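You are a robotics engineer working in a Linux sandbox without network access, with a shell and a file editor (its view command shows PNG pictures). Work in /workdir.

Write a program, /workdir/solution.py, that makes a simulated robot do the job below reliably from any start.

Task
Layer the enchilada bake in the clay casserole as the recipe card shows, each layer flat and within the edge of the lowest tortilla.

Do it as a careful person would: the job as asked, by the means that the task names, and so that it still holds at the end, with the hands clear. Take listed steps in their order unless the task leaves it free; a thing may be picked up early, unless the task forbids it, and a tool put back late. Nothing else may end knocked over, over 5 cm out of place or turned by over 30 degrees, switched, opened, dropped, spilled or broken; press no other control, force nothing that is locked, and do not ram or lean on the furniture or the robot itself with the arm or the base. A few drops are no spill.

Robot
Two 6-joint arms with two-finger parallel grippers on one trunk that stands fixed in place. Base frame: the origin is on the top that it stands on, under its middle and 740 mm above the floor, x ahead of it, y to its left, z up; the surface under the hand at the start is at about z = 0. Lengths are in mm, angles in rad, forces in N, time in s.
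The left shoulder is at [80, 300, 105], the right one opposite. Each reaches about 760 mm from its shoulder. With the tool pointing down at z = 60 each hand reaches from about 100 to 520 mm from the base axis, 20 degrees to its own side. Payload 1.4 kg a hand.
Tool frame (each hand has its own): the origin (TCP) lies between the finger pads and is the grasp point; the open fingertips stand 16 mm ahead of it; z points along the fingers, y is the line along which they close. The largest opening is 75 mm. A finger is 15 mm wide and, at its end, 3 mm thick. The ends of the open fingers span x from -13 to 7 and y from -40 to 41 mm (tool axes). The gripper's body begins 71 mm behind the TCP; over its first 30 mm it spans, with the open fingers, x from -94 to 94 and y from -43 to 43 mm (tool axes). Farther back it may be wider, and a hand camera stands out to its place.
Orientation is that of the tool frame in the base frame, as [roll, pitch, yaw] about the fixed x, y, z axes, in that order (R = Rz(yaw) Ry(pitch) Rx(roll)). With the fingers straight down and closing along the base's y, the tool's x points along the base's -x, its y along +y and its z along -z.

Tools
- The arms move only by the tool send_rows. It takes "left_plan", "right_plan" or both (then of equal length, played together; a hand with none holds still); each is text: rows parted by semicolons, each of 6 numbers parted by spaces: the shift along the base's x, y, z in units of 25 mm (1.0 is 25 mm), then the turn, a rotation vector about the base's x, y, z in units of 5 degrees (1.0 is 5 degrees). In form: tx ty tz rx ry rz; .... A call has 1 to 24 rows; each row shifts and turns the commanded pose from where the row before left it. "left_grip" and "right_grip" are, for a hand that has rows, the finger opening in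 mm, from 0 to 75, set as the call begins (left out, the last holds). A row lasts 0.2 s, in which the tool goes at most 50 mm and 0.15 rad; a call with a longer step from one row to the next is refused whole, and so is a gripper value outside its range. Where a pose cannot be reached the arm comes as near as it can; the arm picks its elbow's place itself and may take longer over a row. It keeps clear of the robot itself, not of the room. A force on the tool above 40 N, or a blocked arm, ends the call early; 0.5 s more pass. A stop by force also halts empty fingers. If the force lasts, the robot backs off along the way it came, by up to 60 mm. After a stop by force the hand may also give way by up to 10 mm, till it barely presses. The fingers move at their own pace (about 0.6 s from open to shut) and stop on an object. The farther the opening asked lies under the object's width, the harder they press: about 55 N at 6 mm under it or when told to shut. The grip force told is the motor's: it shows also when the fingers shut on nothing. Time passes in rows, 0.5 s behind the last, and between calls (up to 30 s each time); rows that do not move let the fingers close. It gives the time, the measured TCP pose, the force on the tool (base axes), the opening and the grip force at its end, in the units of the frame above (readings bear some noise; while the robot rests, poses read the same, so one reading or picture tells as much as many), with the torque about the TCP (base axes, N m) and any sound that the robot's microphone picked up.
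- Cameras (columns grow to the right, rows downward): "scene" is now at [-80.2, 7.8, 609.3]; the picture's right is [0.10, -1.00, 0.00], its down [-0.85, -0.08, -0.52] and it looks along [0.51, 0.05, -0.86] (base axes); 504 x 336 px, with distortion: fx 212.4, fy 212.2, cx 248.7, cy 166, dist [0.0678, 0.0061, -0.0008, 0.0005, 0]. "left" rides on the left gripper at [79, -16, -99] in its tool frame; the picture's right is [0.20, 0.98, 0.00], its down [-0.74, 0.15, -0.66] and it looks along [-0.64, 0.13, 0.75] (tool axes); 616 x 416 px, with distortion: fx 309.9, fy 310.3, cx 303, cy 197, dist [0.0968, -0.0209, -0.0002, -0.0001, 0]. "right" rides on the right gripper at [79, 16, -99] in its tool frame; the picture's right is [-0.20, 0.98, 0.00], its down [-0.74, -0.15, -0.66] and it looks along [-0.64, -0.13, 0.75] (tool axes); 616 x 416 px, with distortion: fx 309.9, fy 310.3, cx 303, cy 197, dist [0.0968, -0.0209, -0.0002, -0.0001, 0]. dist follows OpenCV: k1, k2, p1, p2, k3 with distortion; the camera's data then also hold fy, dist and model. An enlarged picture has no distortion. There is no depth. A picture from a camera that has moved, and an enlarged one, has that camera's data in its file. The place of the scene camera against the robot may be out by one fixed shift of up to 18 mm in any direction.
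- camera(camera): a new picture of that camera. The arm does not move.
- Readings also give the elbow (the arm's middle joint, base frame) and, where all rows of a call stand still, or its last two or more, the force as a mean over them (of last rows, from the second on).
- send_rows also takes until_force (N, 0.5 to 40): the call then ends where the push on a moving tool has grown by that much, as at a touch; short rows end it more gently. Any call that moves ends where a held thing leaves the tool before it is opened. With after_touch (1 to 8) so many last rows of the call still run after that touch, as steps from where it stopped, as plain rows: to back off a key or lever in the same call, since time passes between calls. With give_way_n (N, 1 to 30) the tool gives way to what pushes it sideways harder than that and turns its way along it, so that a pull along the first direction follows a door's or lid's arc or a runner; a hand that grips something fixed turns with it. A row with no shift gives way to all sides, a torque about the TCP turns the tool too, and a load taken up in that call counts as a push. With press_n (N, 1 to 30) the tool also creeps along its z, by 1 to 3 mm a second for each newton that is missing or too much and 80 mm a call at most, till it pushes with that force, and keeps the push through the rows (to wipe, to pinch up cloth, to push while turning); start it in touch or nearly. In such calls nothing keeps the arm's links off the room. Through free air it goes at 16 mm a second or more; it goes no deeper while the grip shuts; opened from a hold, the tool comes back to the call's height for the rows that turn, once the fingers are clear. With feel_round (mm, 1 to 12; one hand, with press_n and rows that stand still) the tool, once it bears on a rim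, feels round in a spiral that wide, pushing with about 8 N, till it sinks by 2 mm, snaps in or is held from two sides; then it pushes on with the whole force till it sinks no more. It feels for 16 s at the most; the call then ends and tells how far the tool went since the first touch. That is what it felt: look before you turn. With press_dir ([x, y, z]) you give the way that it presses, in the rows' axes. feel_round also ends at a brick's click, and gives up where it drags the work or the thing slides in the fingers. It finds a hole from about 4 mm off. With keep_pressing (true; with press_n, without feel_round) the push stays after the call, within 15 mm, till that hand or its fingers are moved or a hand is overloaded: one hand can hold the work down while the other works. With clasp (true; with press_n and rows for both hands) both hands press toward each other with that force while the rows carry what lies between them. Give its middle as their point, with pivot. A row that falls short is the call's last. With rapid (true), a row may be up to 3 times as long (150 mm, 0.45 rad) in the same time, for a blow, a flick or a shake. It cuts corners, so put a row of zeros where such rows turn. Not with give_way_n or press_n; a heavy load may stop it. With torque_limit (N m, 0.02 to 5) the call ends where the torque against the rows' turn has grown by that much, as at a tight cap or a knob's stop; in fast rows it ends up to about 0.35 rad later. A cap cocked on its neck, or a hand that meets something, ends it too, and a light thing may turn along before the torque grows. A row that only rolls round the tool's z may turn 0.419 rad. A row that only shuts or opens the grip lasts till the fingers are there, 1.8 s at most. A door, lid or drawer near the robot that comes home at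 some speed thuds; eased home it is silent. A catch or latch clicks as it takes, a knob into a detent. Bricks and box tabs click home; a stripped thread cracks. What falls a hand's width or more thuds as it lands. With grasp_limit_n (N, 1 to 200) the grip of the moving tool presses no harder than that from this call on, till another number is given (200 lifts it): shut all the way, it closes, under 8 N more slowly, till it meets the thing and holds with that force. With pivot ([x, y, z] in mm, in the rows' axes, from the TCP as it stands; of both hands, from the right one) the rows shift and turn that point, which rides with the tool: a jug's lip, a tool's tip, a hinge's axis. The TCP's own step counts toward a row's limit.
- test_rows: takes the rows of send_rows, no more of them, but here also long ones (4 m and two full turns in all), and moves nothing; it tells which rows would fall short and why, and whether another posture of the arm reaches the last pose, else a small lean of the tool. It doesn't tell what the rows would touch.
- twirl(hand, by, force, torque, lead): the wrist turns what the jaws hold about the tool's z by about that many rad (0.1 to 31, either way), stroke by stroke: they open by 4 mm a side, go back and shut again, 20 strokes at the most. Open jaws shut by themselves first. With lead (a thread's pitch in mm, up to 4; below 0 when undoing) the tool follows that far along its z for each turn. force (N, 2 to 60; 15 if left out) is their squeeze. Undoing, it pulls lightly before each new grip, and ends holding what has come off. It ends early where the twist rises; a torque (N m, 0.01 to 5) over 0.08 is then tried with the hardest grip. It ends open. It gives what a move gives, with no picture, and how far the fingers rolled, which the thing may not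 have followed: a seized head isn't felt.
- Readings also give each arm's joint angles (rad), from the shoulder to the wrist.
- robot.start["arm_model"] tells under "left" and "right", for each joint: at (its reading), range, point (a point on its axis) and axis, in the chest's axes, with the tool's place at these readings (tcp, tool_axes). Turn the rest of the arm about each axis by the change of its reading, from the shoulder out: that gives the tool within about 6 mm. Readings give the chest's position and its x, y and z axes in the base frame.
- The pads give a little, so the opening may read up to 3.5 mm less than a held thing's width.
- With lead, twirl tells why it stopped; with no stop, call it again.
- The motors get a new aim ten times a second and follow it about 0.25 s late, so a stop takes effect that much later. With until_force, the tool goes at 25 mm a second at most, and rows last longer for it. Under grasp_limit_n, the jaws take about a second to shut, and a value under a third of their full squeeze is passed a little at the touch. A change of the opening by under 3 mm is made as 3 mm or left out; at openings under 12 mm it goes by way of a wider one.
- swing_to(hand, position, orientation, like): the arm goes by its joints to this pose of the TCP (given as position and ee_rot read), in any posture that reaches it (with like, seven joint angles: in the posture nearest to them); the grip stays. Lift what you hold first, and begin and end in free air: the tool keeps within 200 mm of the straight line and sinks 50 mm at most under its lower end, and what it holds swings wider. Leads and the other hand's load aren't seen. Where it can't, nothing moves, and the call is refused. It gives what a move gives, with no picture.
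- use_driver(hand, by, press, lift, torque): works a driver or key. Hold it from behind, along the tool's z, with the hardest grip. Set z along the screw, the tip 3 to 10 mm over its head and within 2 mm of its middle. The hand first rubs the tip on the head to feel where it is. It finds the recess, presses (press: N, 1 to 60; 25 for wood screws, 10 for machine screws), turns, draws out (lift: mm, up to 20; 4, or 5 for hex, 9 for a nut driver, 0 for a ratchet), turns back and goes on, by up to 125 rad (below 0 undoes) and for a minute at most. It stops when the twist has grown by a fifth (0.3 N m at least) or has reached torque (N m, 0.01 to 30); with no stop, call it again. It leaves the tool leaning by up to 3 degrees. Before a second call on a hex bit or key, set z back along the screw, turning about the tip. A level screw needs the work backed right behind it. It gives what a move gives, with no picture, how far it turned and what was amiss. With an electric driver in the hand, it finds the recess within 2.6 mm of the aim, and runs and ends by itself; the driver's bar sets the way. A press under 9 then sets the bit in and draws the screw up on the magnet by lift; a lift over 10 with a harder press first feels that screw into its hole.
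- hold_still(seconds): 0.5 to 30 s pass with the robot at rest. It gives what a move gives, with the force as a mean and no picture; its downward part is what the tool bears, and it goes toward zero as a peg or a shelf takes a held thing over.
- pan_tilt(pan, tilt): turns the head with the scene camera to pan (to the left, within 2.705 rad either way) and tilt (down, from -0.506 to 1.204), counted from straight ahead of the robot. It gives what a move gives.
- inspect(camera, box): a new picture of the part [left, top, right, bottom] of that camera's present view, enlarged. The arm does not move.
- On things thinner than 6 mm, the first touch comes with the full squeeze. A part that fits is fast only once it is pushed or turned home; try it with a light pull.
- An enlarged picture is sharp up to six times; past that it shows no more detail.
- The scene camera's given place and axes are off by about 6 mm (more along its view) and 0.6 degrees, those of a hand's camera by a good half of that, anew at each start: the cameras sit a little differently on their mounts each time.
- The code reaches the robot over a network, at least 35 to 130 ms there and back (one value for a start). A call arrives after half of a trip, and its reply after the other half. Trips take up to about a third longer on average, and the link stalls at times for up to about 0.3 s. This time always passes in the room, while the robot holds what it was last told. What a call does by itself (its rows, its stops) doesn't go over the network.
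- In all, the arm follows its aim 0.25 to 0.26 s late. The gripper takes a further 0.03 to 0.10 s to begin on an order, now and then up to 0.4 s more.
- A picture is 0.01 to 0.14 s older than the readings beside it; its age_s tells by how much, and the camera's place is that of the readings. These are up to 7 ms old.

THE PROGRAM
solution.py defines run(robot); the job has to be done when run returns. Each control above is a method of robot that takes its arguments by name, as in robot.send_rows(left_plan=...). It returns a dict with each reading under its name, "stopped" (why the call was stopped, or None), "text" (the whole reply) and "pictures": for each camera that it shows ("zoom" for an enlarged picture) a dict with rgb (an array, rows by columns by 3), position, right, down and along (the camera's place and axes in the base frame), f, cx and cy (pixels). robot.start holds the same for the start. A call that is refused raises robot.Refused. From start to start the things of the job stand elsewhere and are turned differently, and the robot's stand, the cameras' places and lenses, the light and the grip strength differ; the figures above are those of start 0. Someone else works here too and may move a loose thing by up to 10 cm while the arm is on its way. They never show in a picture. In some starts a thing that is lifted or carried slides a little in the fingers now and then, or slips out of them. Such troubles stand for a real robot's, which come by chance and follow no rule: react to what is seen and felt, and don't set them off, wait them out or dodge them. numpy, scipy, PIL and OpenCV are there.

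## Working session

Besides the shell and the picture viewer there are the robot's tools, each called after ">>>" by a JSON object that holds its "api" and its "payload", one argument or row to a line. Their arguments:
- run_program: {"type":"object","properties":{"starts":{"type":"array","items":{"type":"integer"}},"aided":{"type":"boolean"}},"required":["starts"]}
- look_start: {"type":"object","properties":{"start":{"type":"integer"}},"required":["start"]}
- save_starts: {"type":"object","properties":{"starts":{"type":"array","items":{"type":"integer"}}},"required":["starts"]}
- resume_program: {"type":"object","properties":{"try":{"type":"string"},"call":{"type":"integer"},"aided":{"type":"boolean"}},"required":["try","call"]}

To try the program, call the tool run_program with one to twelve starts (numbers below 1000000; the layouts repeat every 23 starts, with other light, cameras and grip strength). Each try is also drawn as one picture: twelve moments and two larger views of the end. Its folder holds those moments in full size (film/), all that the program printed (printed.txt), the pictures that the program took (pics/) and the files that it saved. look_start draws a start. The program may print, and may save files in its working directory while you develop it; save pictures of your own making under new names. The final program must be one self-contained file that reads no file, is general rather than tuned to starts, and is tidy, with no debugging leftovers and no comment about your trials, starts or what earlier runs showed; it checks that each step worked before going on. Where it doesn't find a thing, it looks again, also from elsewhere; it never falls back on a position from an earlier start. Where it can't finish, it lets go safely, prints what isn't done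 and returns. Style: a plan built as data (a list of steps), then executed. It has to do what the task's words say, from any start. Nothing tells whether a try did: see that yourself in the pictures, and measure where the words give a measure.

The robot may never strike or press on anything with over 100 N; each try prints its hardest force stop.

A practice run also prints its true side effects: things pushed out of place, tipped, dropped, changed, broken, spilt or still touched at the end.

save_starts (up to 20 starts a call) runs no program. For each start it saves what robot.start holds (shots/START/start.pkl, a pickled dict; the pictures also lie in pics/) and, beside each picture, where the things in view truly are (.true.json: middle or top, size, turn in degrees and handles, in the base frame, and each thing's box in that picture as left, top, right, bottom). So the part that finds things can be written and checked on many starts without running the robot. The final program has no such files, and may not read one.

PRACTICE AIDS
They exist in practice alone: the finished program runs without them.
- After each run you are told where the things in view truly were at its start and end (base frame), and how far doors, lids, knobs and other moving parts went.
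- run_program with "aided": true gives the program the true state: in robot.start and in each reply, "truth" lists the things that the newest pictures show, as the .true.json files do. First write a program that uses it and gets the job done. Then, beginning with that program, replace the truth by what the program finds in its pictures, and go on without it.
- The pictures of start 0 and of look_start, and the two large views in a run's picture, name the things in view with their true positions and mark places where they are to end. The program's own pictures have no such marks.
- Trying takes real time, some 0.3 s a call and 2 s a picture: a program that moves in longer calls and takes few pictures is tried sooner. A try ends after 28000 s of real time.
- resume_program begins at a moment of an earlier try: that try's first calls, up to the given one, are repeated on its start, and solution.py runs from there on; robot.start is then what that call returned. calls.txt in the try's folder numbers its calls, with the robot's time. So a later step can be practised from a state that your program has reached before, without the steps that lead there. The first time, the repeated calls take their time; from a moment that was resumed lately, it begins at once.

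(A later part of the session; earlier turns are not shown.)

```bash
cd /workdir && sed -n 1330,1700p solution.py
```

```text
# ------------------------------------------------------------------------------------ handling

FINGER_LEAN = np.radians(19)
SHEET_OPENING, UNDER_SHEET, SLIDE_UNDER, SHEET_FORCE = 35.0, 10.5, 6.0, 200.0
PAD_WIDTH, PINCH_MARGIN, PINCH_FORCE, PINCH_PLAY = 12.0, 9.0, 4.5, 4.5
FINGERS_OVER_FLOOR, ABOVE_TOPPING, ABOVE_STACK = 1.0, 45.0, 55.0
SPOT_RING, SHEET_SPRING = 33.0, 2.0
LET_GO_ABOVE = 13.0  # the sauced sheets squirt away from under the lightest push, so nothing is pressed down


@dataclass
class Hold:
    """How the hand stands to a thing; each field may also be a row of choices.

    offset leads from the thing's middle to the fingertips: along the heading, to its left, and up.
    """
    offset: np.ndarray
    heading: np.ndarray
    pitch: np.ndarray
    roll: np.ndarray
    opening: np.ndarray

    def __getitem__(self, index):
        return Hold(*(part[index] for part in vars(self).values()))

    def turned(self, heading, pitch):
        same = np.ones_like(heading)
        return Hold(np.outer(same, self.offset), heading, pitch, same * self.roll, same * self.opening)

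    def pose(self, centre, ahead=0.0, up=0.0, out=0.0):
        """The tool's pose, shifted ahead and up, and drawn back along the fingers by out."""
        offset = self.offset + vector(ahead - out * np.cos(self.pitch), 0, up + out * np.sin(self.pitch))
        lean = FINGER_LEAN * abs(np.sin(self.roll))
        return shift(centre) @ spin(Z, self.heading) @ tip_pose(offset, 0, self.pitch, self.roll, lean)

    def above(self, centre, height):
        return self.pose(centre, -0.7 * height * np.cos(self.pitch), height)


def finger_ends(poses, opening):
    """Points on the last 30 mm of both fingers."""
    finger = np.r_[FINGER_OUTLINE[1:6], subdivide(FINGER_OUTLINE[1:6], 4), [[-18, 5, 1]]]
    return np.concatenate([carry(poses @ shift(vector(0, sign * opening / 2, 0)), on_finger(finger, sign, 0))
                           for sign in (-1, 1)], -2)


def beside(points, top, radius):
    """How far the points keep from a low round thing, for each row of them."""
    return np.maximum(norm(points[..., :2] - top[:2]) - radius, 3 * (points[..., Z] - top[Z])).min(-1)


def awkward(arm, holds, place):
    """From 0 where the fingers point away from the shoulder to 1 where they point back at it."""
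    return np.sin((holds.heading - bearing(place - arm.base)) / 2)**2


def crowding(clear):
    return 5 * np.exp(-np.maximum(clear, 0) / 9)


def cheapest(holds, cost, usable, what):
    if not usable.any():
        raise NoRoom(f"there is no room to {what}")
    best = np.where(usable, cost, np.inf).argmin()
    return holds[best], cost[best]


def edge_holds(model, sheet):
    """Ways to take a sheet by its edge, with one finger over it and one under it."""
    heading, aside, pitch, roll = grid(np.radians(np.arange(0, 360, 5)), np.arange(-15, 16, 3.0),
                                       np.radians(np.arange(49, 70, 4)), [-np.pi / 2, np.pi / 2])
    spokes = sheet.outline(model.state) - model.centre(sheet)
    radius = np.interp(heading + np.pi - aside / sheet.kind.radius, bearing(spokes), norm(spokes), period=2 * np.pi)
    opening = np.maximum(SHEET_OPENING, (UNDER_SHEET + 4) / np.cos(pitch))
    lower = vector((UNDER_SHEET - 0.5) / np.tan(pitch) - 2 - np.sqrt(radius**2 - aside**2), aside, -UNDER_SHEET)
    return Hold(lower + opening[:, None] / 2 * vector(np.sin(pitch), 0, np.cos(pitch)), heading, pitch, roll, opening)


def room_in_rack(model, sheet, slats, holds):
    """How far the fingers keep from the slats and from the other sheets as they go in and shut."""
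    centre, pitch, (heading, gap) = model.centre(sheet), SLAT_PITCH[sheet.kind], slats
    points = np.concatenate([finger_ends(holds.pose(centre, ahead), opening) for ahead, opening
                             in ((-SLIDE_UNDER, holds.opening), (0, holds.opening), (0, SHEET_THICKNESS))], -2)
    off_gap = abs(((points - centre) @ level(heading + np.pi / 2) - gap + pitch / 2) % pitch - pitch / 2)
    gaps = [np.maximum((pitch - SLAT_WIDTH) / 2 - off_gap, 3 * (points[..., Z] - SLAT_HEIGHT)).min(-1)]
    return np.min(gaps + [beside(points, model.centre(other) + UP, other.kind.radius)
                          for other in model.known(*SHEETS) if other is not sheet], 0)


def choose_edge(arm, room, sheet, slats, stack):
    """The best way to take a sheet off its rack, among those in which it can also be laid on the stack.

    In a steep or one-sided grip a sheet may turn a little, which matters most where it has to match the lowest.
    """
    centre = arm.model.centre(sheet)
    holds = edge_holds(arm.model, sheet)
    holds = holds[joint_room(arm.model.joints(holds.pose(centre))) > 0]
    spare = room_in_rack(arm.model, sheet, slats, holds)
    holds, spare = holds[spare > 1.5], spare[spare > 1.5]
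    way = np.array([holds.pose(centre), holds.pose(centre, -SLIDE_UNDER, 20, 28)])
    clear = room.pose_clearance(arm, way, SHEET_OPENING, low=True).min(0)
    leeway = 2.5 if sheet.kind is TORTILLA and stack[Z] > DISH_FLOOR else 7
    cost = ((abs(holds.offset[:, Y]) / 2 + abs(np.degrees(holds.pitch) - 57)) / leeway
            + awkward(arm, holds, centre) + crowding(clear) - 0.6 * np.minimum(spare, 6))
    for roll in np.unique(holds.roll):
        typical = Hold(vector(20 - sheet.kind.radius, 0, 9), 0, 0, roll, SHEET_OPENING)
        try:
            cost[holds.roll == roll] += choose_trailing(arm, room, sheet.kind, typical, stack, 10)[1]
        except NoRoom:
            clear[holds.roll == roll] = 0
    return cheapest(holds, cost, clear > 7, f"take the {sheet.kind.name}")[0]


def peeling(arm, room, kind, hold, centre):
    """Poses that lift a sheet off its rack, tipping the hand over no more than the wrist needs."""
    poses = []
    for part in np.linspace(0.1, 1, 8):
        pitches = hold.pitch + np.radians(np.arange(0, 70, 2))
        holds = hold.turned(np.full_like(pitches, hold.heading), pitches)
        options = holds.pose(centre, 40 * part, 2 * kind.radius * part)
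        usable = room.pose_clearance(arm, options, SHEET_THICKNESS, low=True) > 9
        if not usable.any():
            break
        hold = holds[usable.argmax()]
        poses.append(options[usable.argmax()])
    return poses or [hold.pose(centre, up=20)]


def hanging(kind):
    """Points round the room that a thing takes up under the fingertips."""
    if kind in TOPPINGS:
        return ring(-6 * UP, kind.radius + 4, 8)
    return np.r_[ring((20 - kind.radius) * UP, kind.radius, 8), ring((15 - 2 * kind.radius) * UP, 30, 6)]


def trailing(kind, hold, stack):
    """Poses that bring a hanging sheet over the stack, set its far edge down and draw it out flat."""
    free, sunk = kind.radius - hold.offset[..., X], DISH.height - stack[Z]
    over_rim = free + max(sunk + 9, 16)
    if kind is TORTILLA and sunk > 28:  # it would fold under on the casserole's floor, unless drawn in over the rim
        way = [(free + 43, over_rim), (free + 43, over_rim - 28), (free - 4, over_rim - 54), (free - 44, 64), (34, 32)]
    else:
        way = [(free - 7, free - 4), (0.58 * free - 10, 0.62 * free - 9)]
    return np.array([hold.pose(stack, ahead, up) for ahead, up in [(free - 22, over_rim), *way, (8, 11), (0, 0)]])


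def choose_trailing(arm, room, kind, hold, stack, least=2):
    """The best way to lay a sheet on the stack, and its cost."""
    turn, pitch = grid(np.radians(np.arange(-120, 121, 6)), np.radians(np.arange(46, 75, 4)))
    holds = hold.turned(bearing(stack - arm.base) + turn, pitch)
    way = np.r_[trailing(kind, holds, stack), [holds.pose(stack, out=27), holds.pose(stack, up=50, out=34)]]
    clear = room.pose_clearance(arm, way, 12, low=True).min(0)
    cost = abs(turn) / 2 + abs(np.degrees(pitch) - 58) / 7 + crowding(clear)
    return cheapest(holds, cost, clear > least, f"lay the {kind.name}")


def pinches(kind, turns):
    """For each turn of the heading from a topping's own x: the best place for the pads, its width, and how unsure."""
    cells = np.arange(-26, 26.1, 0.5)
    pad, best = int(PAD_WIDTH), []
    for turn in turns:
        points = vector(cells[:, None], cells[None, :], 0) @ spin(Z, turn)[:3, :3].T
        shape = kind.covers(points[..., X], points[..., Y])
        faces, touches, slants = [], [], []
        for sign in (-1, 1):
            profile = sliding_window_view(np.where(shape, sign * cells, -30).max(1), 2 * pad + 1)
            faces.append(profile.max(1))
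            touching = profile > faces[-1][:, None] - 0.8
            touches.append((touching * cells[52 - pad:53 + pad]).sum(1) / touching.sum(1))
            slants.append(abs(np.gradient(gaussian_filter(faces[-1], 2), 0.5)))
        ahead, width = cells[pad:-pad], faces[0] + faces[1]
        off_middle = abs(ahead - cells @ shape.sum(1) / shape.sum())
        unsure = abs(touches[0] - touches[1]) / 8 + off_middle / 12 + np.minimum(slants[0] + slants[1], 3)
        unsure = uniform_filter1d(np.where(width > 12, unsure, 9), 13)
        i = unsure.argmin()
        near = slice(max(i - 8, 0), i + 9)
        left, right = faces[1][near].max(), faces[0][near].max()
        best.append((ahead[i], (left - right) / 2, left + right, unsure[i]))
    return np.transpose(best)


def leans(lie, heading):
    """A topping's tilt up along a heading, and across it."""
    return lie.tilt * np.cos(heading - lie.uphill), lie.tilt * abs(np.sin(heading - lie.uphill))


def choose_pinch(arm, room, topping, laid):
    """The best way to take a topping between the fingertips; laid are the places of those on the stack."""
    model, kind, lie = arm.model, topping.kind, topping.lie
    centre, headings = model.centre(topping), np.radians(np.arange(0, 360, 5))
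    which, pitch, short = grid(range(len(headings)), np.radians(np.r_[42:50:1.5, 52:91:4]), [0, 0.5, 1])
    ahead, aside, width, unsure = pinches(kind, headings - topping.yaw)[:, which]
    rise, sway = leans(lie, headings[which])
    ahead += TOPPING_THICKNESS / 2 * np.sin(rise)
    depth = np.minimum(TOPPING_THICKNESS - ahead * np.tan(rise), centre[Z]) - FINGERS_OVER_FLOOR
    flat = np.interp(np.degrees(pitch + rise), [46, 56, 72, 90], [1, 0.45, 0.1, 0])  # flat fingers must reach well past
    offset = vector(ahead - 1.5 + flat * (15.5 - 10 * short), aside, 5.6 * np.cos(pitch) - depth)
    holds = Hold(offset, headings[which], pitch, 0 * pitch, width + 2 * PINCH_MARGIN)
    points = finger_ends(holds.pose(centre), holds.opening)
    over_step = (points - centre) @ level(lie.uphill) > lie.edge - 3
    shallower = np.maximum(over_step * (lie.step + FINGERS_OVER_FLOOR - points[..., Z]), 0).max(-1)
    holds.offset[:, Z] += shallower
    way = np.array([holds.pose(centre), holds.above(centre, ABOVE_TOPPING)])
    clear = room.pose_clearance(arm, way, 60, low=True).min(0)
    astride = (room.in_dish(points) != room.in_dish(centre)).any(-1)
    hidden = room.hides(ring(centre, kind.radius, 8), place_of(way[1] @ model.mounted())[:, None]).mean(-1)
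    others = [(model.centre(other), other.kind.radius) for other in model.known(*TOPPINGS) if other is not topping]
    others += room.racks + [(place, kind.radius) for place in laid]
    spare = np.min([beside(points, *other) for other in others], 0)
    cost = (unsure * (1.5 + flat * (1.5 + 3 * short)) + short * flat + abs(np.degrees(pitch + rise) - 72) / 15
            + (np.degrees(sway) / 7)**2 + shallower / 1.5 + awkward(arm, holds, centre) / 2
            + crowding(clear) - np.minimum(spare, 8) / 4 + 3 * hidden)
    return cheapest(holds, cost, (clear > 3) & ~astride, f"take the {kind.name}")[0]


def choose_sweep(arm, room, foot, across):
    """Poses that draw the fingertips across a slice on edge, high enough to tip it over and to miss flat ones."""
    heading, pitch, way = grid(np.radians(np.arange(0, 360, 15)), np.radians(np.arange(49, 91, 9)), [0, np.pi])
    holds = Hold((TOPPING_THICKNESS + 4) * UP, heading, pitch, 0 * pitch, 0)
    poses = np.array([holds.pose(foot + gone * level(across + way), up=up)
                      for gone, up in ((-27, 40), (-27, 0), (14, 0), (14, 40))])
    clear = room.pose_clearance(arm, poses, 0, low=True).min(0)
    cost = abs(np.degrees(pitch) - 76) / 15 + awkward(arm, holds, foot) + crowding(clear)
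    return cheapest(poses.swapaxes(0, 1), cost, clear > 6, "tip a slice over")[0]


def as_if_level(hold, topping, tip_from_middle):
    """How a topping is held, told as if it lay level, and a little lower for what stays unsure of its tilt."""
    rise, sway = leans(topping.lie, hold.heading)
    offset = tip_from_middle @ (spin(Z, hold.heading) @ spin(Y, -rise))[:3, :3]
    offset[Y] = hold.offset[Y]
    offset[Z] += topping.kind.radius * (sway + topping.lie.tilt / 4)
    return replace(hold, offset=offset, pitch=hold.pitch + rise)


def free_spots(heading, laid):
    """Where the next topping may go, from the stack's middle: a triangle's corners, else where most room is left."""
    spots = np.r_[SPOT_RING * level(heading + np.radians([0, 120, 240])), ring(np.zeros(3), SPOT_RING + 2, 24)]
    gaps = norm(spots[:, None] - np.reshape(laid, (-1, 3))).min(1, initial=np.inf)
    return spots[:3][gaps[:3] > 45] if gaps[:3].max() > 45 else spots[[gaps.argmax()]]


def choose_setting(arm, room, kind, hold, spot, outward):
    """The best way to set a topping down with its face at the spot, tilted as little as can be.

    At the heading outward, its own x points away from the stack's middle. It is turned so as to reach into the
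    gaps on both sides of it, where the next tortilla would sag.
    """
    heading, tilt = grid(np.radians(np.arange(0, 360, 6)), np.radians(np.arange(-24, 25, 3)))
    holds = hold.turned(heading, hold.pitch + tilt)
    holds.offset[:, Z] += LET_GO_ABOVE + 0.8 * kind.radius * abs(np.sin(tilt))
    way = np.array([holds.pose(spot, up=up) for up in (0, ABOVE_STACK / 2, ABOVE_STACK)])
    clear = room.pose_clearance(arm, way, hold.opening, low=True).min(0)
    bears = sum((kind.points() @ level(outward - heading + gap).T).max(0) for gap in (-np.pi / 3, np.pi / 3))
    cost = abs(np.degrees(tilt)) / 6 + awkward(arm, holds, spot) + crowding(clear) - bears / 5
    return cheapest(holds, cost, clear > 5, f"set the {kind.name} down")


# ------------------------------------------------------------------------------------- the job

RECIPE = [(TORTILLA, 1), (CHEESE, 1), (MUSHROOM, 3), (TORTILLA, 1), (CHEESE, 1), (ONION, 3),
          (TORTILLA, 1), (CHEESE, 1), (JALAPENO, 3)]
SEARCH_FIRST = np.array([460.0, -300.0, 0.0])
TRIES = 12

# Stances for looking round, in degrees: the turn toward the other arm, the pitch and the roll.
ROLLS = [(0, 72, roll) for roll in (0, 55, 110, -55, -110)]
GLANCES = [[(45, 78, 0), (35, 52, 0), (10, 52, 0), (-25, 62, 0)],
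           [(55, 66, 40), (25, 62, -40), (-5, 46, 40), (-20, 70, -40)]]


@dataclass
class Held:
    """What a hand holds, how, the poses by which it was lifted, and the thing's turn from the hand's heading."""
    arm: Arm
    kind: Kind
    hold: Hold
    lift: list
    turn: float = 0.0


class Cook:
    """Keeps track of the table and the stack, and carries out the steps."""

    def __init__(self, robot):
        self.arms = [Arm(robot, name) for name in SIDES]
        self.room = Room(self.arms)
        self.busy = self.held = self.spot_heading = None
        self.off_centre, self.height = np.zeros(3), DISH_FLOOR
        self.laid, self.slipped = [], False  # where the top layer's pieces lie, from the stack's middle
        self.slat_headings = {}
        self.tried, self.views = [], []  # both within the present step

    # Getting about

    def go(self, arm, goal, opening=None, load=None, pace=34):
        """Brings an arm to these joint angles, after the other one has made way."""
        if arm is not self.busy:
            self.busy = None
            for other in self.arms:
                if other is not arm:
                    self.rest(other)
            self.busy = arm
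        arm.swing(route(arm, self.room, goal, max(arm.opening, opening or 0), load), pace, grip=opening)

    def rest(self, arm):
        arm.swing(route(arm, self.room, resting(arm, self.room), arm.opening), 34)

    def view(self, arm, points, distance):
        """A shot of some points, unlike the last ones of that place, with the fingers shut so that they hide little."""
        centre = points.mean(0)
        earlier = [joints for other, there, joints in self.views if other is arm and norm(there - centre) < 70]
        joints = viewpoint(arm, self.room, points, distance, earlier[-4:])
        self.views.append((arm, centre, joints))
        self.go(arm, joints, 0)
        return arm.look()

    def glance(self, arm, stances, opening):
        shots = []
        for turn, pitch, roll in stances:
            joints = stance(arm, -arm.side * np.radians(turn), 225, 195, pitch)
            joints[5] = np.radians(roll)
            arm.swing([joints], 36, grip=opening)
            shots.append(arm.look())
        return shots

    # Finding things

    def places(self, *kinds):
        """Where either arm has seen things of these kinds, each thing once."""
        places = []
        for arm in self.arms:
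            places += [place for place in map(arm.model.centre, arm.model.known(*kinds))
                       if all(norm(place - other) > 1.2 * kinds[0].radius for other in places)]
        return places

    def forget(self, kind, place):
        for arm in self.arms:
            if landmark := arm.model.nearest(kind, place, 1.3 * kind.radius):
                arm.model.drop(landmark)

    def miss(self, kind, place):
        """Notes that a thing has gone from a place, and is likely to be near it."""
        self.forget(kind, place)
        self.room.looks[norm((TABLE - place)[..., :2]) < 125] = -1

    def survey(self):
        """Calibrates both arms, and finds the casserole, the sheets, the card and the walls."""
        views, room = [], self.room
        for first, stances in zip((True, False), GLANCES):
            for arm in self.arms:
                model, shots = arm.model, []
                if first:
                    shots = self.glance(arm, ROLLS, 75)
                    model.fit_fingers(shots, arm.opening)
                    shots = [Shot(shot.rgb, shot.joints, model.free_view(arm.opening)) for shot in shots]
                shots += self.glance(arm, stances, 0)
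                for shot in 2 * shots:
                    model.move_on(shot.joints)
                    spot_rounds(model, shot, rough=True)
                views += [(model, shot) for shot in shots]
            room.dish, room.card = next(iter(self.places(DISH)), None), None
            room.card, clearness = find_card(views, room)
            if room.dish is not None and clearness > 0.25:
                break
        else:
            raise Trouble("the casserole or the recipe card is not to be seen")
        right = [view for view in views if view[0].side < 0]
        room.right_wall = -350 - find_wall(right, room, vector(150, -350, 0), vector(650, -350, 0), vector(0, -1, 0))[0]
        room.back_wall = 500 + find_wall(right, room, vector(500, room.right_wall + 20, 0),
                                         vector(500, room.right_wall + 400, 0), vector(1, 0, 0))[0]
```

```bash
cd /workdir && sed -n 1700,2070p solution.py
```

```text
                                         vector(500, room.right_wall + 400, 0), vector(1, 0, 0))[0]
        room.racks = [(place, kind.radius + 24) for kind in SHEETS for place in self.places(kind)]

    def search(self, kind):
        """Looks over the least seen parts of the table till a thing of this kind is known."""
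        room = self.room
        reach = np.array([norm(TABLE - arm.base) + 30 * arm.side for arm in self.arms])
        likely = room.open_table(TABLE, TABLE + 200 * UP) & (room.distance(TABLE) > 15) & (reach.min(0) > 200)
        likely = likely * np.interp(reach.min(0), [620, 700], [1, 0]) * np.interp(TABLE[..., X], [100, 350], [0.1, 1])
        for _ in range(18):
            if self.places(kind):
                return
            hint = np.mean([*self.places(*TOPPINGS), SEARCH_FIRST], 0)
            need = likely * (0.04**room.looks + 0.04 * 0.6**room.looks) * np.exp(-norm(TABLE - hint) / 200)
            cell = np.unravel_index((need * gaussian_filter(need, 3)).argmax(), need.shape)
            arm, near = self.arms[reach[:, cell[0], cell[1]].argmin()], norm(TABLE - TABLE[cell]) < 110
            points = TABLE[near & (need > 0.15 * need[cell])]
            room.looks += 0.5 * (norm(TABLE - TABLE[cell]) < 50)
            with suppress(NoRoom):
                shot = self.view(arm, np.r_[points, ring(TABLE[cell], 25, 8)], 240)
                spot_rounds(arm.model, shot)
                spot_toppings(arm.model, shot, room, TABLE[cell], 240)
                overdue = kind in TOPPINGS and not self.places(kind) and (self.tried or len(self.views) > 8)
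                if lump := overdue and find_lump(arm.model, shot, room, TABLE[cell], 200):
                    self.examine(arm, kind, at_height(lump[0], TOPPING_THICKNESS))
        raise Trouble(f"no {kind.name} is to be seen")

    def choose(self, kind):
        """The thing of this kind to fetch next, and the arm for it, which is shown the casserole if need be.

        A sheet close to a shoulder is held steeply and may turn in the fingers, so it serves as the lowest.
        """
        def cost(arm, place):
            reach, to_dish = norm((place - arm.base)[:2]), norm((self.room.dish - arm.base)[:2])
            failed = sum(other is arm and norm(there - place) < 30 for other, there in self.tried)
            astray = any(m.lie and m.lie.on_stack and norm(arm.model.centre(m) - place) < 22
                         for m in arm.model.known(kind))
            return (abs(reach - (150 if self.height == DISH_FLOOR else 340)) + 3 * max(reach - 540, 0)
                    + 6 * max(to_dish - 520, 0) + 400 * failed - 900 * astray
                    + 25 * (arm is not self.busy))

        self.search(kind)
        arm, place = min(product(self.arms, self.places(kind)), key=lambda pair: cost(*pair))
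        self.tried.append((arm, place))
        if not any(dish.support > 0.45 for dish in arm.model.known(DISH)):
            self.find_dish(arm)
        return arm, place

    def find_dish(self, arm):
        """Has the arm look at the casserole till it knows where that stands."""
        for distance in (270, 270, 330, 330):
            shot = self.view(arm, ring(self.room.dish, DISH.radius, 20), distance)
            if self.sight_dish(arm, shot):
                return shot
        raise Trouble("the casserole is not where it was")

    def sight_dish(self, arm, shot):
        """Whether the shot shows the casserole; notes where."""
        spot_rounds(arm.model, shot)
        dishes = sorted(arm.model.known(DISH), key=lambda dish: dish.support)
        for dish in dishes[:-1]:
            arm.model.drop(dish)
        if dishes:
            place = arm.model.centre(dishes[-1])
            if norm(place - self.room.dish) > 30:
                self.forget(DISH, self.room.dish)
            self.room.dish = place
        return bool(dishes) and dishes[-1].support > 0.45

    def stack(self, arm):
        """The middle of the stack's top, as this arm sees it."""
        dishes = arm.model.known(DISH)
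        return at_height((arm.model.centre(dishes[0]) if dishes else self.room.dish) + self.off_centre, self.height)

    # Holding

    def check_hold(self):
        arm = self.held.arm
        if arm.opening < self.held.kind.thickness / 3 or arm.squeeze < 1:
            raise Slipped(f"the {self.held.kind.name} has slipped from the fingers")

    def bring(self, pose, pace):
        """Carries what is held to a pose over the stack, and tells by how much a new look there shifts the stack."""
        arm = self.held.arm
        aimed = self.stack(arm)
        self.go(arm, arm.model.joints(pose), load=hanging(self.held.kind), pace=pace)
        self.check_hold()
        self.sight_dish(arm, arm.look())
        if norm(self.stack(arm) - aimed) > 25:
            raise Trouble("the casserole has been moved")
        return self.stack(arm) - aimed

    def put_back(self):
        """Sets down whatever is still held, where it was taken from."""
        if self.held:
            arm, lift = self.held.arm, self.held.lift
            self.go(arm, arm.model.joints(lift[-1]), load=hanging(self.held.kind), pace=20)
            arm.glide(*raised(np.array(lift[::-1]), 3), pace=9)
            arm.grip(arm.opening + 12)
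            self.held = None
            arm.glide(lift[0] @ shift([0, 0, -40]), pace=10)

    def feel_after_slip(self):
        """Finds out whether a thing that has slipped is gone; one that hangs askew is put back, to be taken anew."""
        arm, kind = self.held.arm, self.held.kind
        arm.grip(0)
        if arm.opening > kind.thickness / 3:
            self.put_back()
        self.held = None
        self.miss(kind, arm.tip)

    def release(self, opening, spot):
        self.check_hold()
        self.held.arm.grip(opening)
        self.held = None
        self.laid.append(spot)

    # Sheets

    def take_sheet(self, kind):
        arm, place = self.choose(kind)
        model, shots = arm.model, []
        for _ in range(2):
            shots.append(self.view(arm, ring(place, kind.radius + 35, 20), 250))
            spot_rounds(model, shots[-1])
        sheet = model.nearest(kind, place, 45)
        if sheet is None:
            self.miss(kind, place)
            raise Trouble(f"the {kind.name} is not where it was")
        row, about = self.places(kind), self.slat_headings.get(kind)
        if kind is CHEESE and len(row) > 1:
            about = bearing(row[1] - row[0]) + np.pi / 2
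        slats = find_slats(model, shots, sheet, about)
        hold = choose_edge(arm, self.room, sheet, slats, self.stack(arm))

        self.go(arm, model.joints(hold.pose(model.centre(sheet), -SLIDE_UNDER, 20, 28)), hold.opening)
        arm.glide(hold.pose(model.centre(sheet), -SLIDE_UNDER, out=26), pace=10)
        if sheet in follow_rounds(model, arm.look()):
            raise Trouble(f"the {kind.name} has been moved")
        centre = model.centre(sheet)
        arm.creep(hold.pose(centre, -SLIDE_UNDER, out=16), tries=2)
        arm.glide(hold.pose(centre, -SLIDE_UNDER), hold.pose(centre), pace=5)
        arm.settle(hold.pose(centre), 2, 1)
        arm.grip(0, grasp_limit_n=SHEET_FORCE)
        model.loosen(sheet, 4)
        follow_rounds(model, arm.look())
        offset = (arm.tip - model.centre(sheet)) @ spin(Z, hold.heading)[:3, :3]
        self.forget(kind, centre)
        if not SHEET_THICKNESS / 3 < arm.opening < SLAT_WIDTH / 2:
            arm.grip(hold.opening)
            arm.glide(hold.pose(centre, -SLIDE_UNDER, out=26), pace=8)
            self.miss(kind, centre)
            raise Trouble(f"the fingers missed the {kind.name}")
        self.slat_headings[kind] = slats[0]
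        lift = [hold.pose(centre), *peeling(arm, self.room, kind, hold, centre)]
        self.held = Held(arm, kind, replace(hold, offset=at_height(offset - vector(SHEET_SPRING, 0, 0), 9)), lift)
        arm.glide(*lift[1:], pace=12)

    def lay_sheet(self, kind):
        arm = self.held.arm
        hold = choose_trailing(arm, self.room, kind, self.held.hold, self.stack(arm))[0]
        self.bring(trailing(kind, hold, self.stack(arm))[0], 20)
        arm.glide(*trailing(kind, hold, self.stack(arm))[1:-1], pace=9)
        follow_rounds(arm.model, arm.look())
        stack = self.stack(arm)
        arm.creep(hold.pose(stack), tries=2)
        self.release(12, np.zeros(3))
        arm.glide(hold.pose(stack, out=27), hold.pose(stack, up=50, out=34), pace=10)

    def sight_sheet(self, kind, shot):
        """Notes whether the sheet lies on top; the lowest one sets the middle for all the others."""
        model, stack = self.busy.model, self.stack(self.busy)
        if not sheet_on_top(model, shot, kind, self.room.dish, stack):
            return
        self.laid = [np.zeros(3)]
        if self.height == DISH_FLOOR:
            sheet = model.add(replace(kind, tint=(0, 1, 0)), stack + SHEET_THICKNESS * UP)
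            model.fit_rounds(shot, [sheet], (28, 20, 12, 6, 3))
            if sheet.support > 0.5:
                self.off_centre += at_height(model.centre(sheet) - self.stack(self.busy), 0)
            model.drop(sheet)

    # Toppings

    def tip_over(self, arm, foot, across):
        above, before, *stroke = choose_sweep(arm, self.room, foot, across)
        self.go(arm, arm.model.joints(above), 0)
        arm.creep(before, within=2.5)
        arm.glide(*stroke, pace=6)

    def examine(self, arm, kind, place):
        """The topping that a close look shows at a place, if any; what stands on edge there is tipped over first."""
        model, room = arm.model, self.room
        for _ in range(3):
            shot = self.view(arm, ring(place, 45, 12), 190)
            follow_rounds(model, shot)
            spot_toppings(model, shot, room, place, 140)
            if room.in_dish(place):
                self.sight_toppings(kind, shot)
            topping = model.nearest(kind, place, 40)
            if topping or not (lump := find_lump(model, shot, room, place, 45)):
                return topping
            self.tip_over(arm, *lump)

    def take_topping(self, kind):
        arm, place = self.choose(kind)
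        model, room = arm.model, self.room
        topping = self.examine(arm, kind, place)
        if topping is None:
            self.miss(kind, place)
            raise Trouble(f"the {kind.name} is not where it was")
        if room.distance(place) < 150:
            room.card = find_card([(model, shot) for shot in arm.shots], room)[0]
        laid = [self.stack(arm) + spot + TOPPING_THICKNESS * UP for spot in self.laid]
        hold, place = choose_pinch(arm, room, topping, laid), model.centre(topping)
        self.go(arm, model.joints(hold.above(place, ABOVE_TOPPING)), min(hold.opening, 75))
        if not follow_topping(model, arm.look(), room, topping):
            self.miss(kind, place)
            raise Trouble(f"the {kind.name} has been moved")
        centre = model.centre(topping)
        arm.creep(hold.above(centre, 16), 10, within=2.5, tries=2)
        arm.creep(hold.pose(centre), 4, within=1.8, tries=4, lower=2)
        with suppress(Slipped):  # it may shift as the fingers take it; their opening tells the rest
            arm.grip(0, grasp_limit_n=PINCH_FORCE)
        self.forget(kind, centre)
        if arm.opening < 1.4 * TOPPING_THICKNESS:
            self.miss(kind, centre)
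            if arm.opening > TOPPING_THICKNESS / 2 and not room.in_dish(centre):  # it stands on edge between them
                self.back_off()
                self.tip_over(arm, centre - TOPPING_THICKNESS * UP, hold.heading + np.pi / 2)
            raise Trouble(f"the fingers missed the {kind.name}")
        lift = [hold.pose(centre), hold.above(centre, ABOVE_TOPPING)]
        hold = as_if_level(replace(hold, opening=arm.opening + 12), topping, arm.tip - centre)
        self.held = Held(arm, kind, hold, lift, topping.yaw - hold.heading)
        arm.glide(lift[1], pace=12, grip=arm.opening - PINCH_PLAY)

    def lay_topping(self, kind):
        arm, room, options = self.held.arm, self.room, []
        if self.spot_heading is None:
            self.spot_heading = bearing(arm.base - room.dish)
        for spot in free_spots(self.spot_heading, self.laid):
            face = self.stack(arm) + spot + TOPPING_THICKNESS * UP
            outward = bearing(spot) - self.held.turn
            with suppress(NoRoom):
                options.append((*choose_setting(arm, room, kind, self.held.hold, face, outward), spot, face))
        if not options:
            raise NoRoom(f"there is no room to set the {kind.name} down")
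        hold, _, spot, face = min(options, key=lambda option: option[1])
        face = face + self.bring(hold.pose(face, up=ABOVE_STACK), 26)
        arm.glide(hold.pose(face), pace=9)
        arm.settle(hold.pose(face), 4, 1)
        self.release(hold.opening, spot)
        arm.glide(hold.pose(face, up=ABOVE_STACK), pace=12)

    def sight_toppings(self, kind, shot):
        """Notes the toppings that lie on the stack; one that reaches over its edge is to be fetched again."""
        model, stack = self.busy.model, self.stack(self.busy)
        for sighting in sight_on_cheese(model, shot, self.room, kind, stack):
            spot = at_height(sighting.centre - stack, 0)
            reach = norm((sighting.points() - stack)[:, :2]).max()
            if reach > TORTILLA.radius + 1 or model.nearest(kind, sighting.centre, 22):
                spot_stray(model, shot, self.room, sighting, stack)
            elif all(norm(spot - other) > 22 for other in self.laid):
                self.laid.append(spot)

    # Layers

    def sight_layer(self, kind, count):
        """Looks at the stack, and then closely at its sides, till that many pieces of the top layer are known."""
        arm, sight = self.busy, self.sight_sheet if kind in SHEETS else self.sight_toppings
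        for side in [None, None, *ring(np.zeros(3), 55, 4)]:
            if len(self.laid) + sum(map(self.room.in_dish, self.places(kind))) >= count:
                break
            if side is None:
                sight(kind, self.find_dish(arm))
                continue
            with suppress(NoRoom):
                shot = self.view(arm, ring(self.stack(arm) + side, 25, 12), 200)
                follow_rounds(arm.model, shot)
                sight(kind, shot)
        self.slipped = False

    def add_piece(self, kind, count):
        """Adds a piece to the top layer, unless that has come to this count by a drop."""
        if self.slipped:
            if self.held:
                self.feel_after_slip()
            self.sight_layer(kind, count)
        if len(self.laid) < count:
            take, lay = (self.take_sheet, self.lay_sheet) if kind in SHEETS else (self.take_topping, self.lay_topping)
            if not self.held:
                take(kind)
            lay(kind)

    def check_layer(self, kind, count):
        """Counts the top layer's pieces anew, and makes up for a missing topping."""
        if not self.held:
            self.laid = []
            self.sight_layer(kind, count)
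        seen = len(self.laid)
        if seen < count:
            if kind in TOPPINGS:
                self.add_piece(kind, count)
            raise Trouble(f"{seen} of {count} showed on the stack")
        self.height += kind.thickness
        self.laid = []

    # Troubles and the end

    def back_off(self):
        """Lifts the working hand clear after a step has gone wrong."""
        arm = self.busy
        if arm is None:
            return
        if not self.held and arm.opening < 1.4 * TOPPING_THICKNESS:
            arm.grip(arm.opening + 14)
        for height in (50, 25, 10):
            poses = shift(height * (UP - np.outer([0, 0.4, 0.8], level(bearing(arm.tip - arm.base))))) @ arm.pose
            usable = joint_room(arm.model.joints(poses)) > 0.01
            if usable.any() and arm.tip[Z] < 80:
                arm.glide(poses[usable.argmax()], pace=10)
                return

    def attempt(self, step):
        """Whether the step worked, after some tries if need be."""
        for _ in range(TRIES):
            try:
                step.action(self, *step.arguments)
                self.tried, self.views = [], []
                return True
            except (Trouble, ValueError) as trouble:  # a fit to a poor picture may have no solution
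                print(f"{step.words}: {trouble}")
                self.slipped |= isinstance(trouble, Slipped)
                with suppress(Trouble):
                    self.back_off()
        return False

    def clear_hands(self):
        for arm in self.arms:
            self.rest(arm)


@dataclass
class Step:
    words: str
    action: object
    arguments: tuple = ()


def make_plan():
    plan = [Step("look over the table", Cook.survey)]
    for layer, (kind, count) in enumerate(RECIPE, 1):
        for piece in range(1, count + 1):
            plan.append(Step(f"layer {layer}, {kind.name} {piece} of {count}", Cook.add_piece, (kind, piece)))
        plan.append(Step(f"check layer {layer}", Cook.check_layer, (kind, count)))
    return plan


LEAVING = [Step("let go", Cook.put_back), Step("take the hands away", Cook.clear_hands)]


def run(robot):
    cook, plan = Cook(robot), make_plan()
    while plan and cook.attempt(plan[0]):
        plan.pop(0)
    plan += [step for step in LEAVING if not cook.attempt(step)]
    print("Not done: " + "; ".join(step.words for step in plan) if plan else "The bake is layered.")
```

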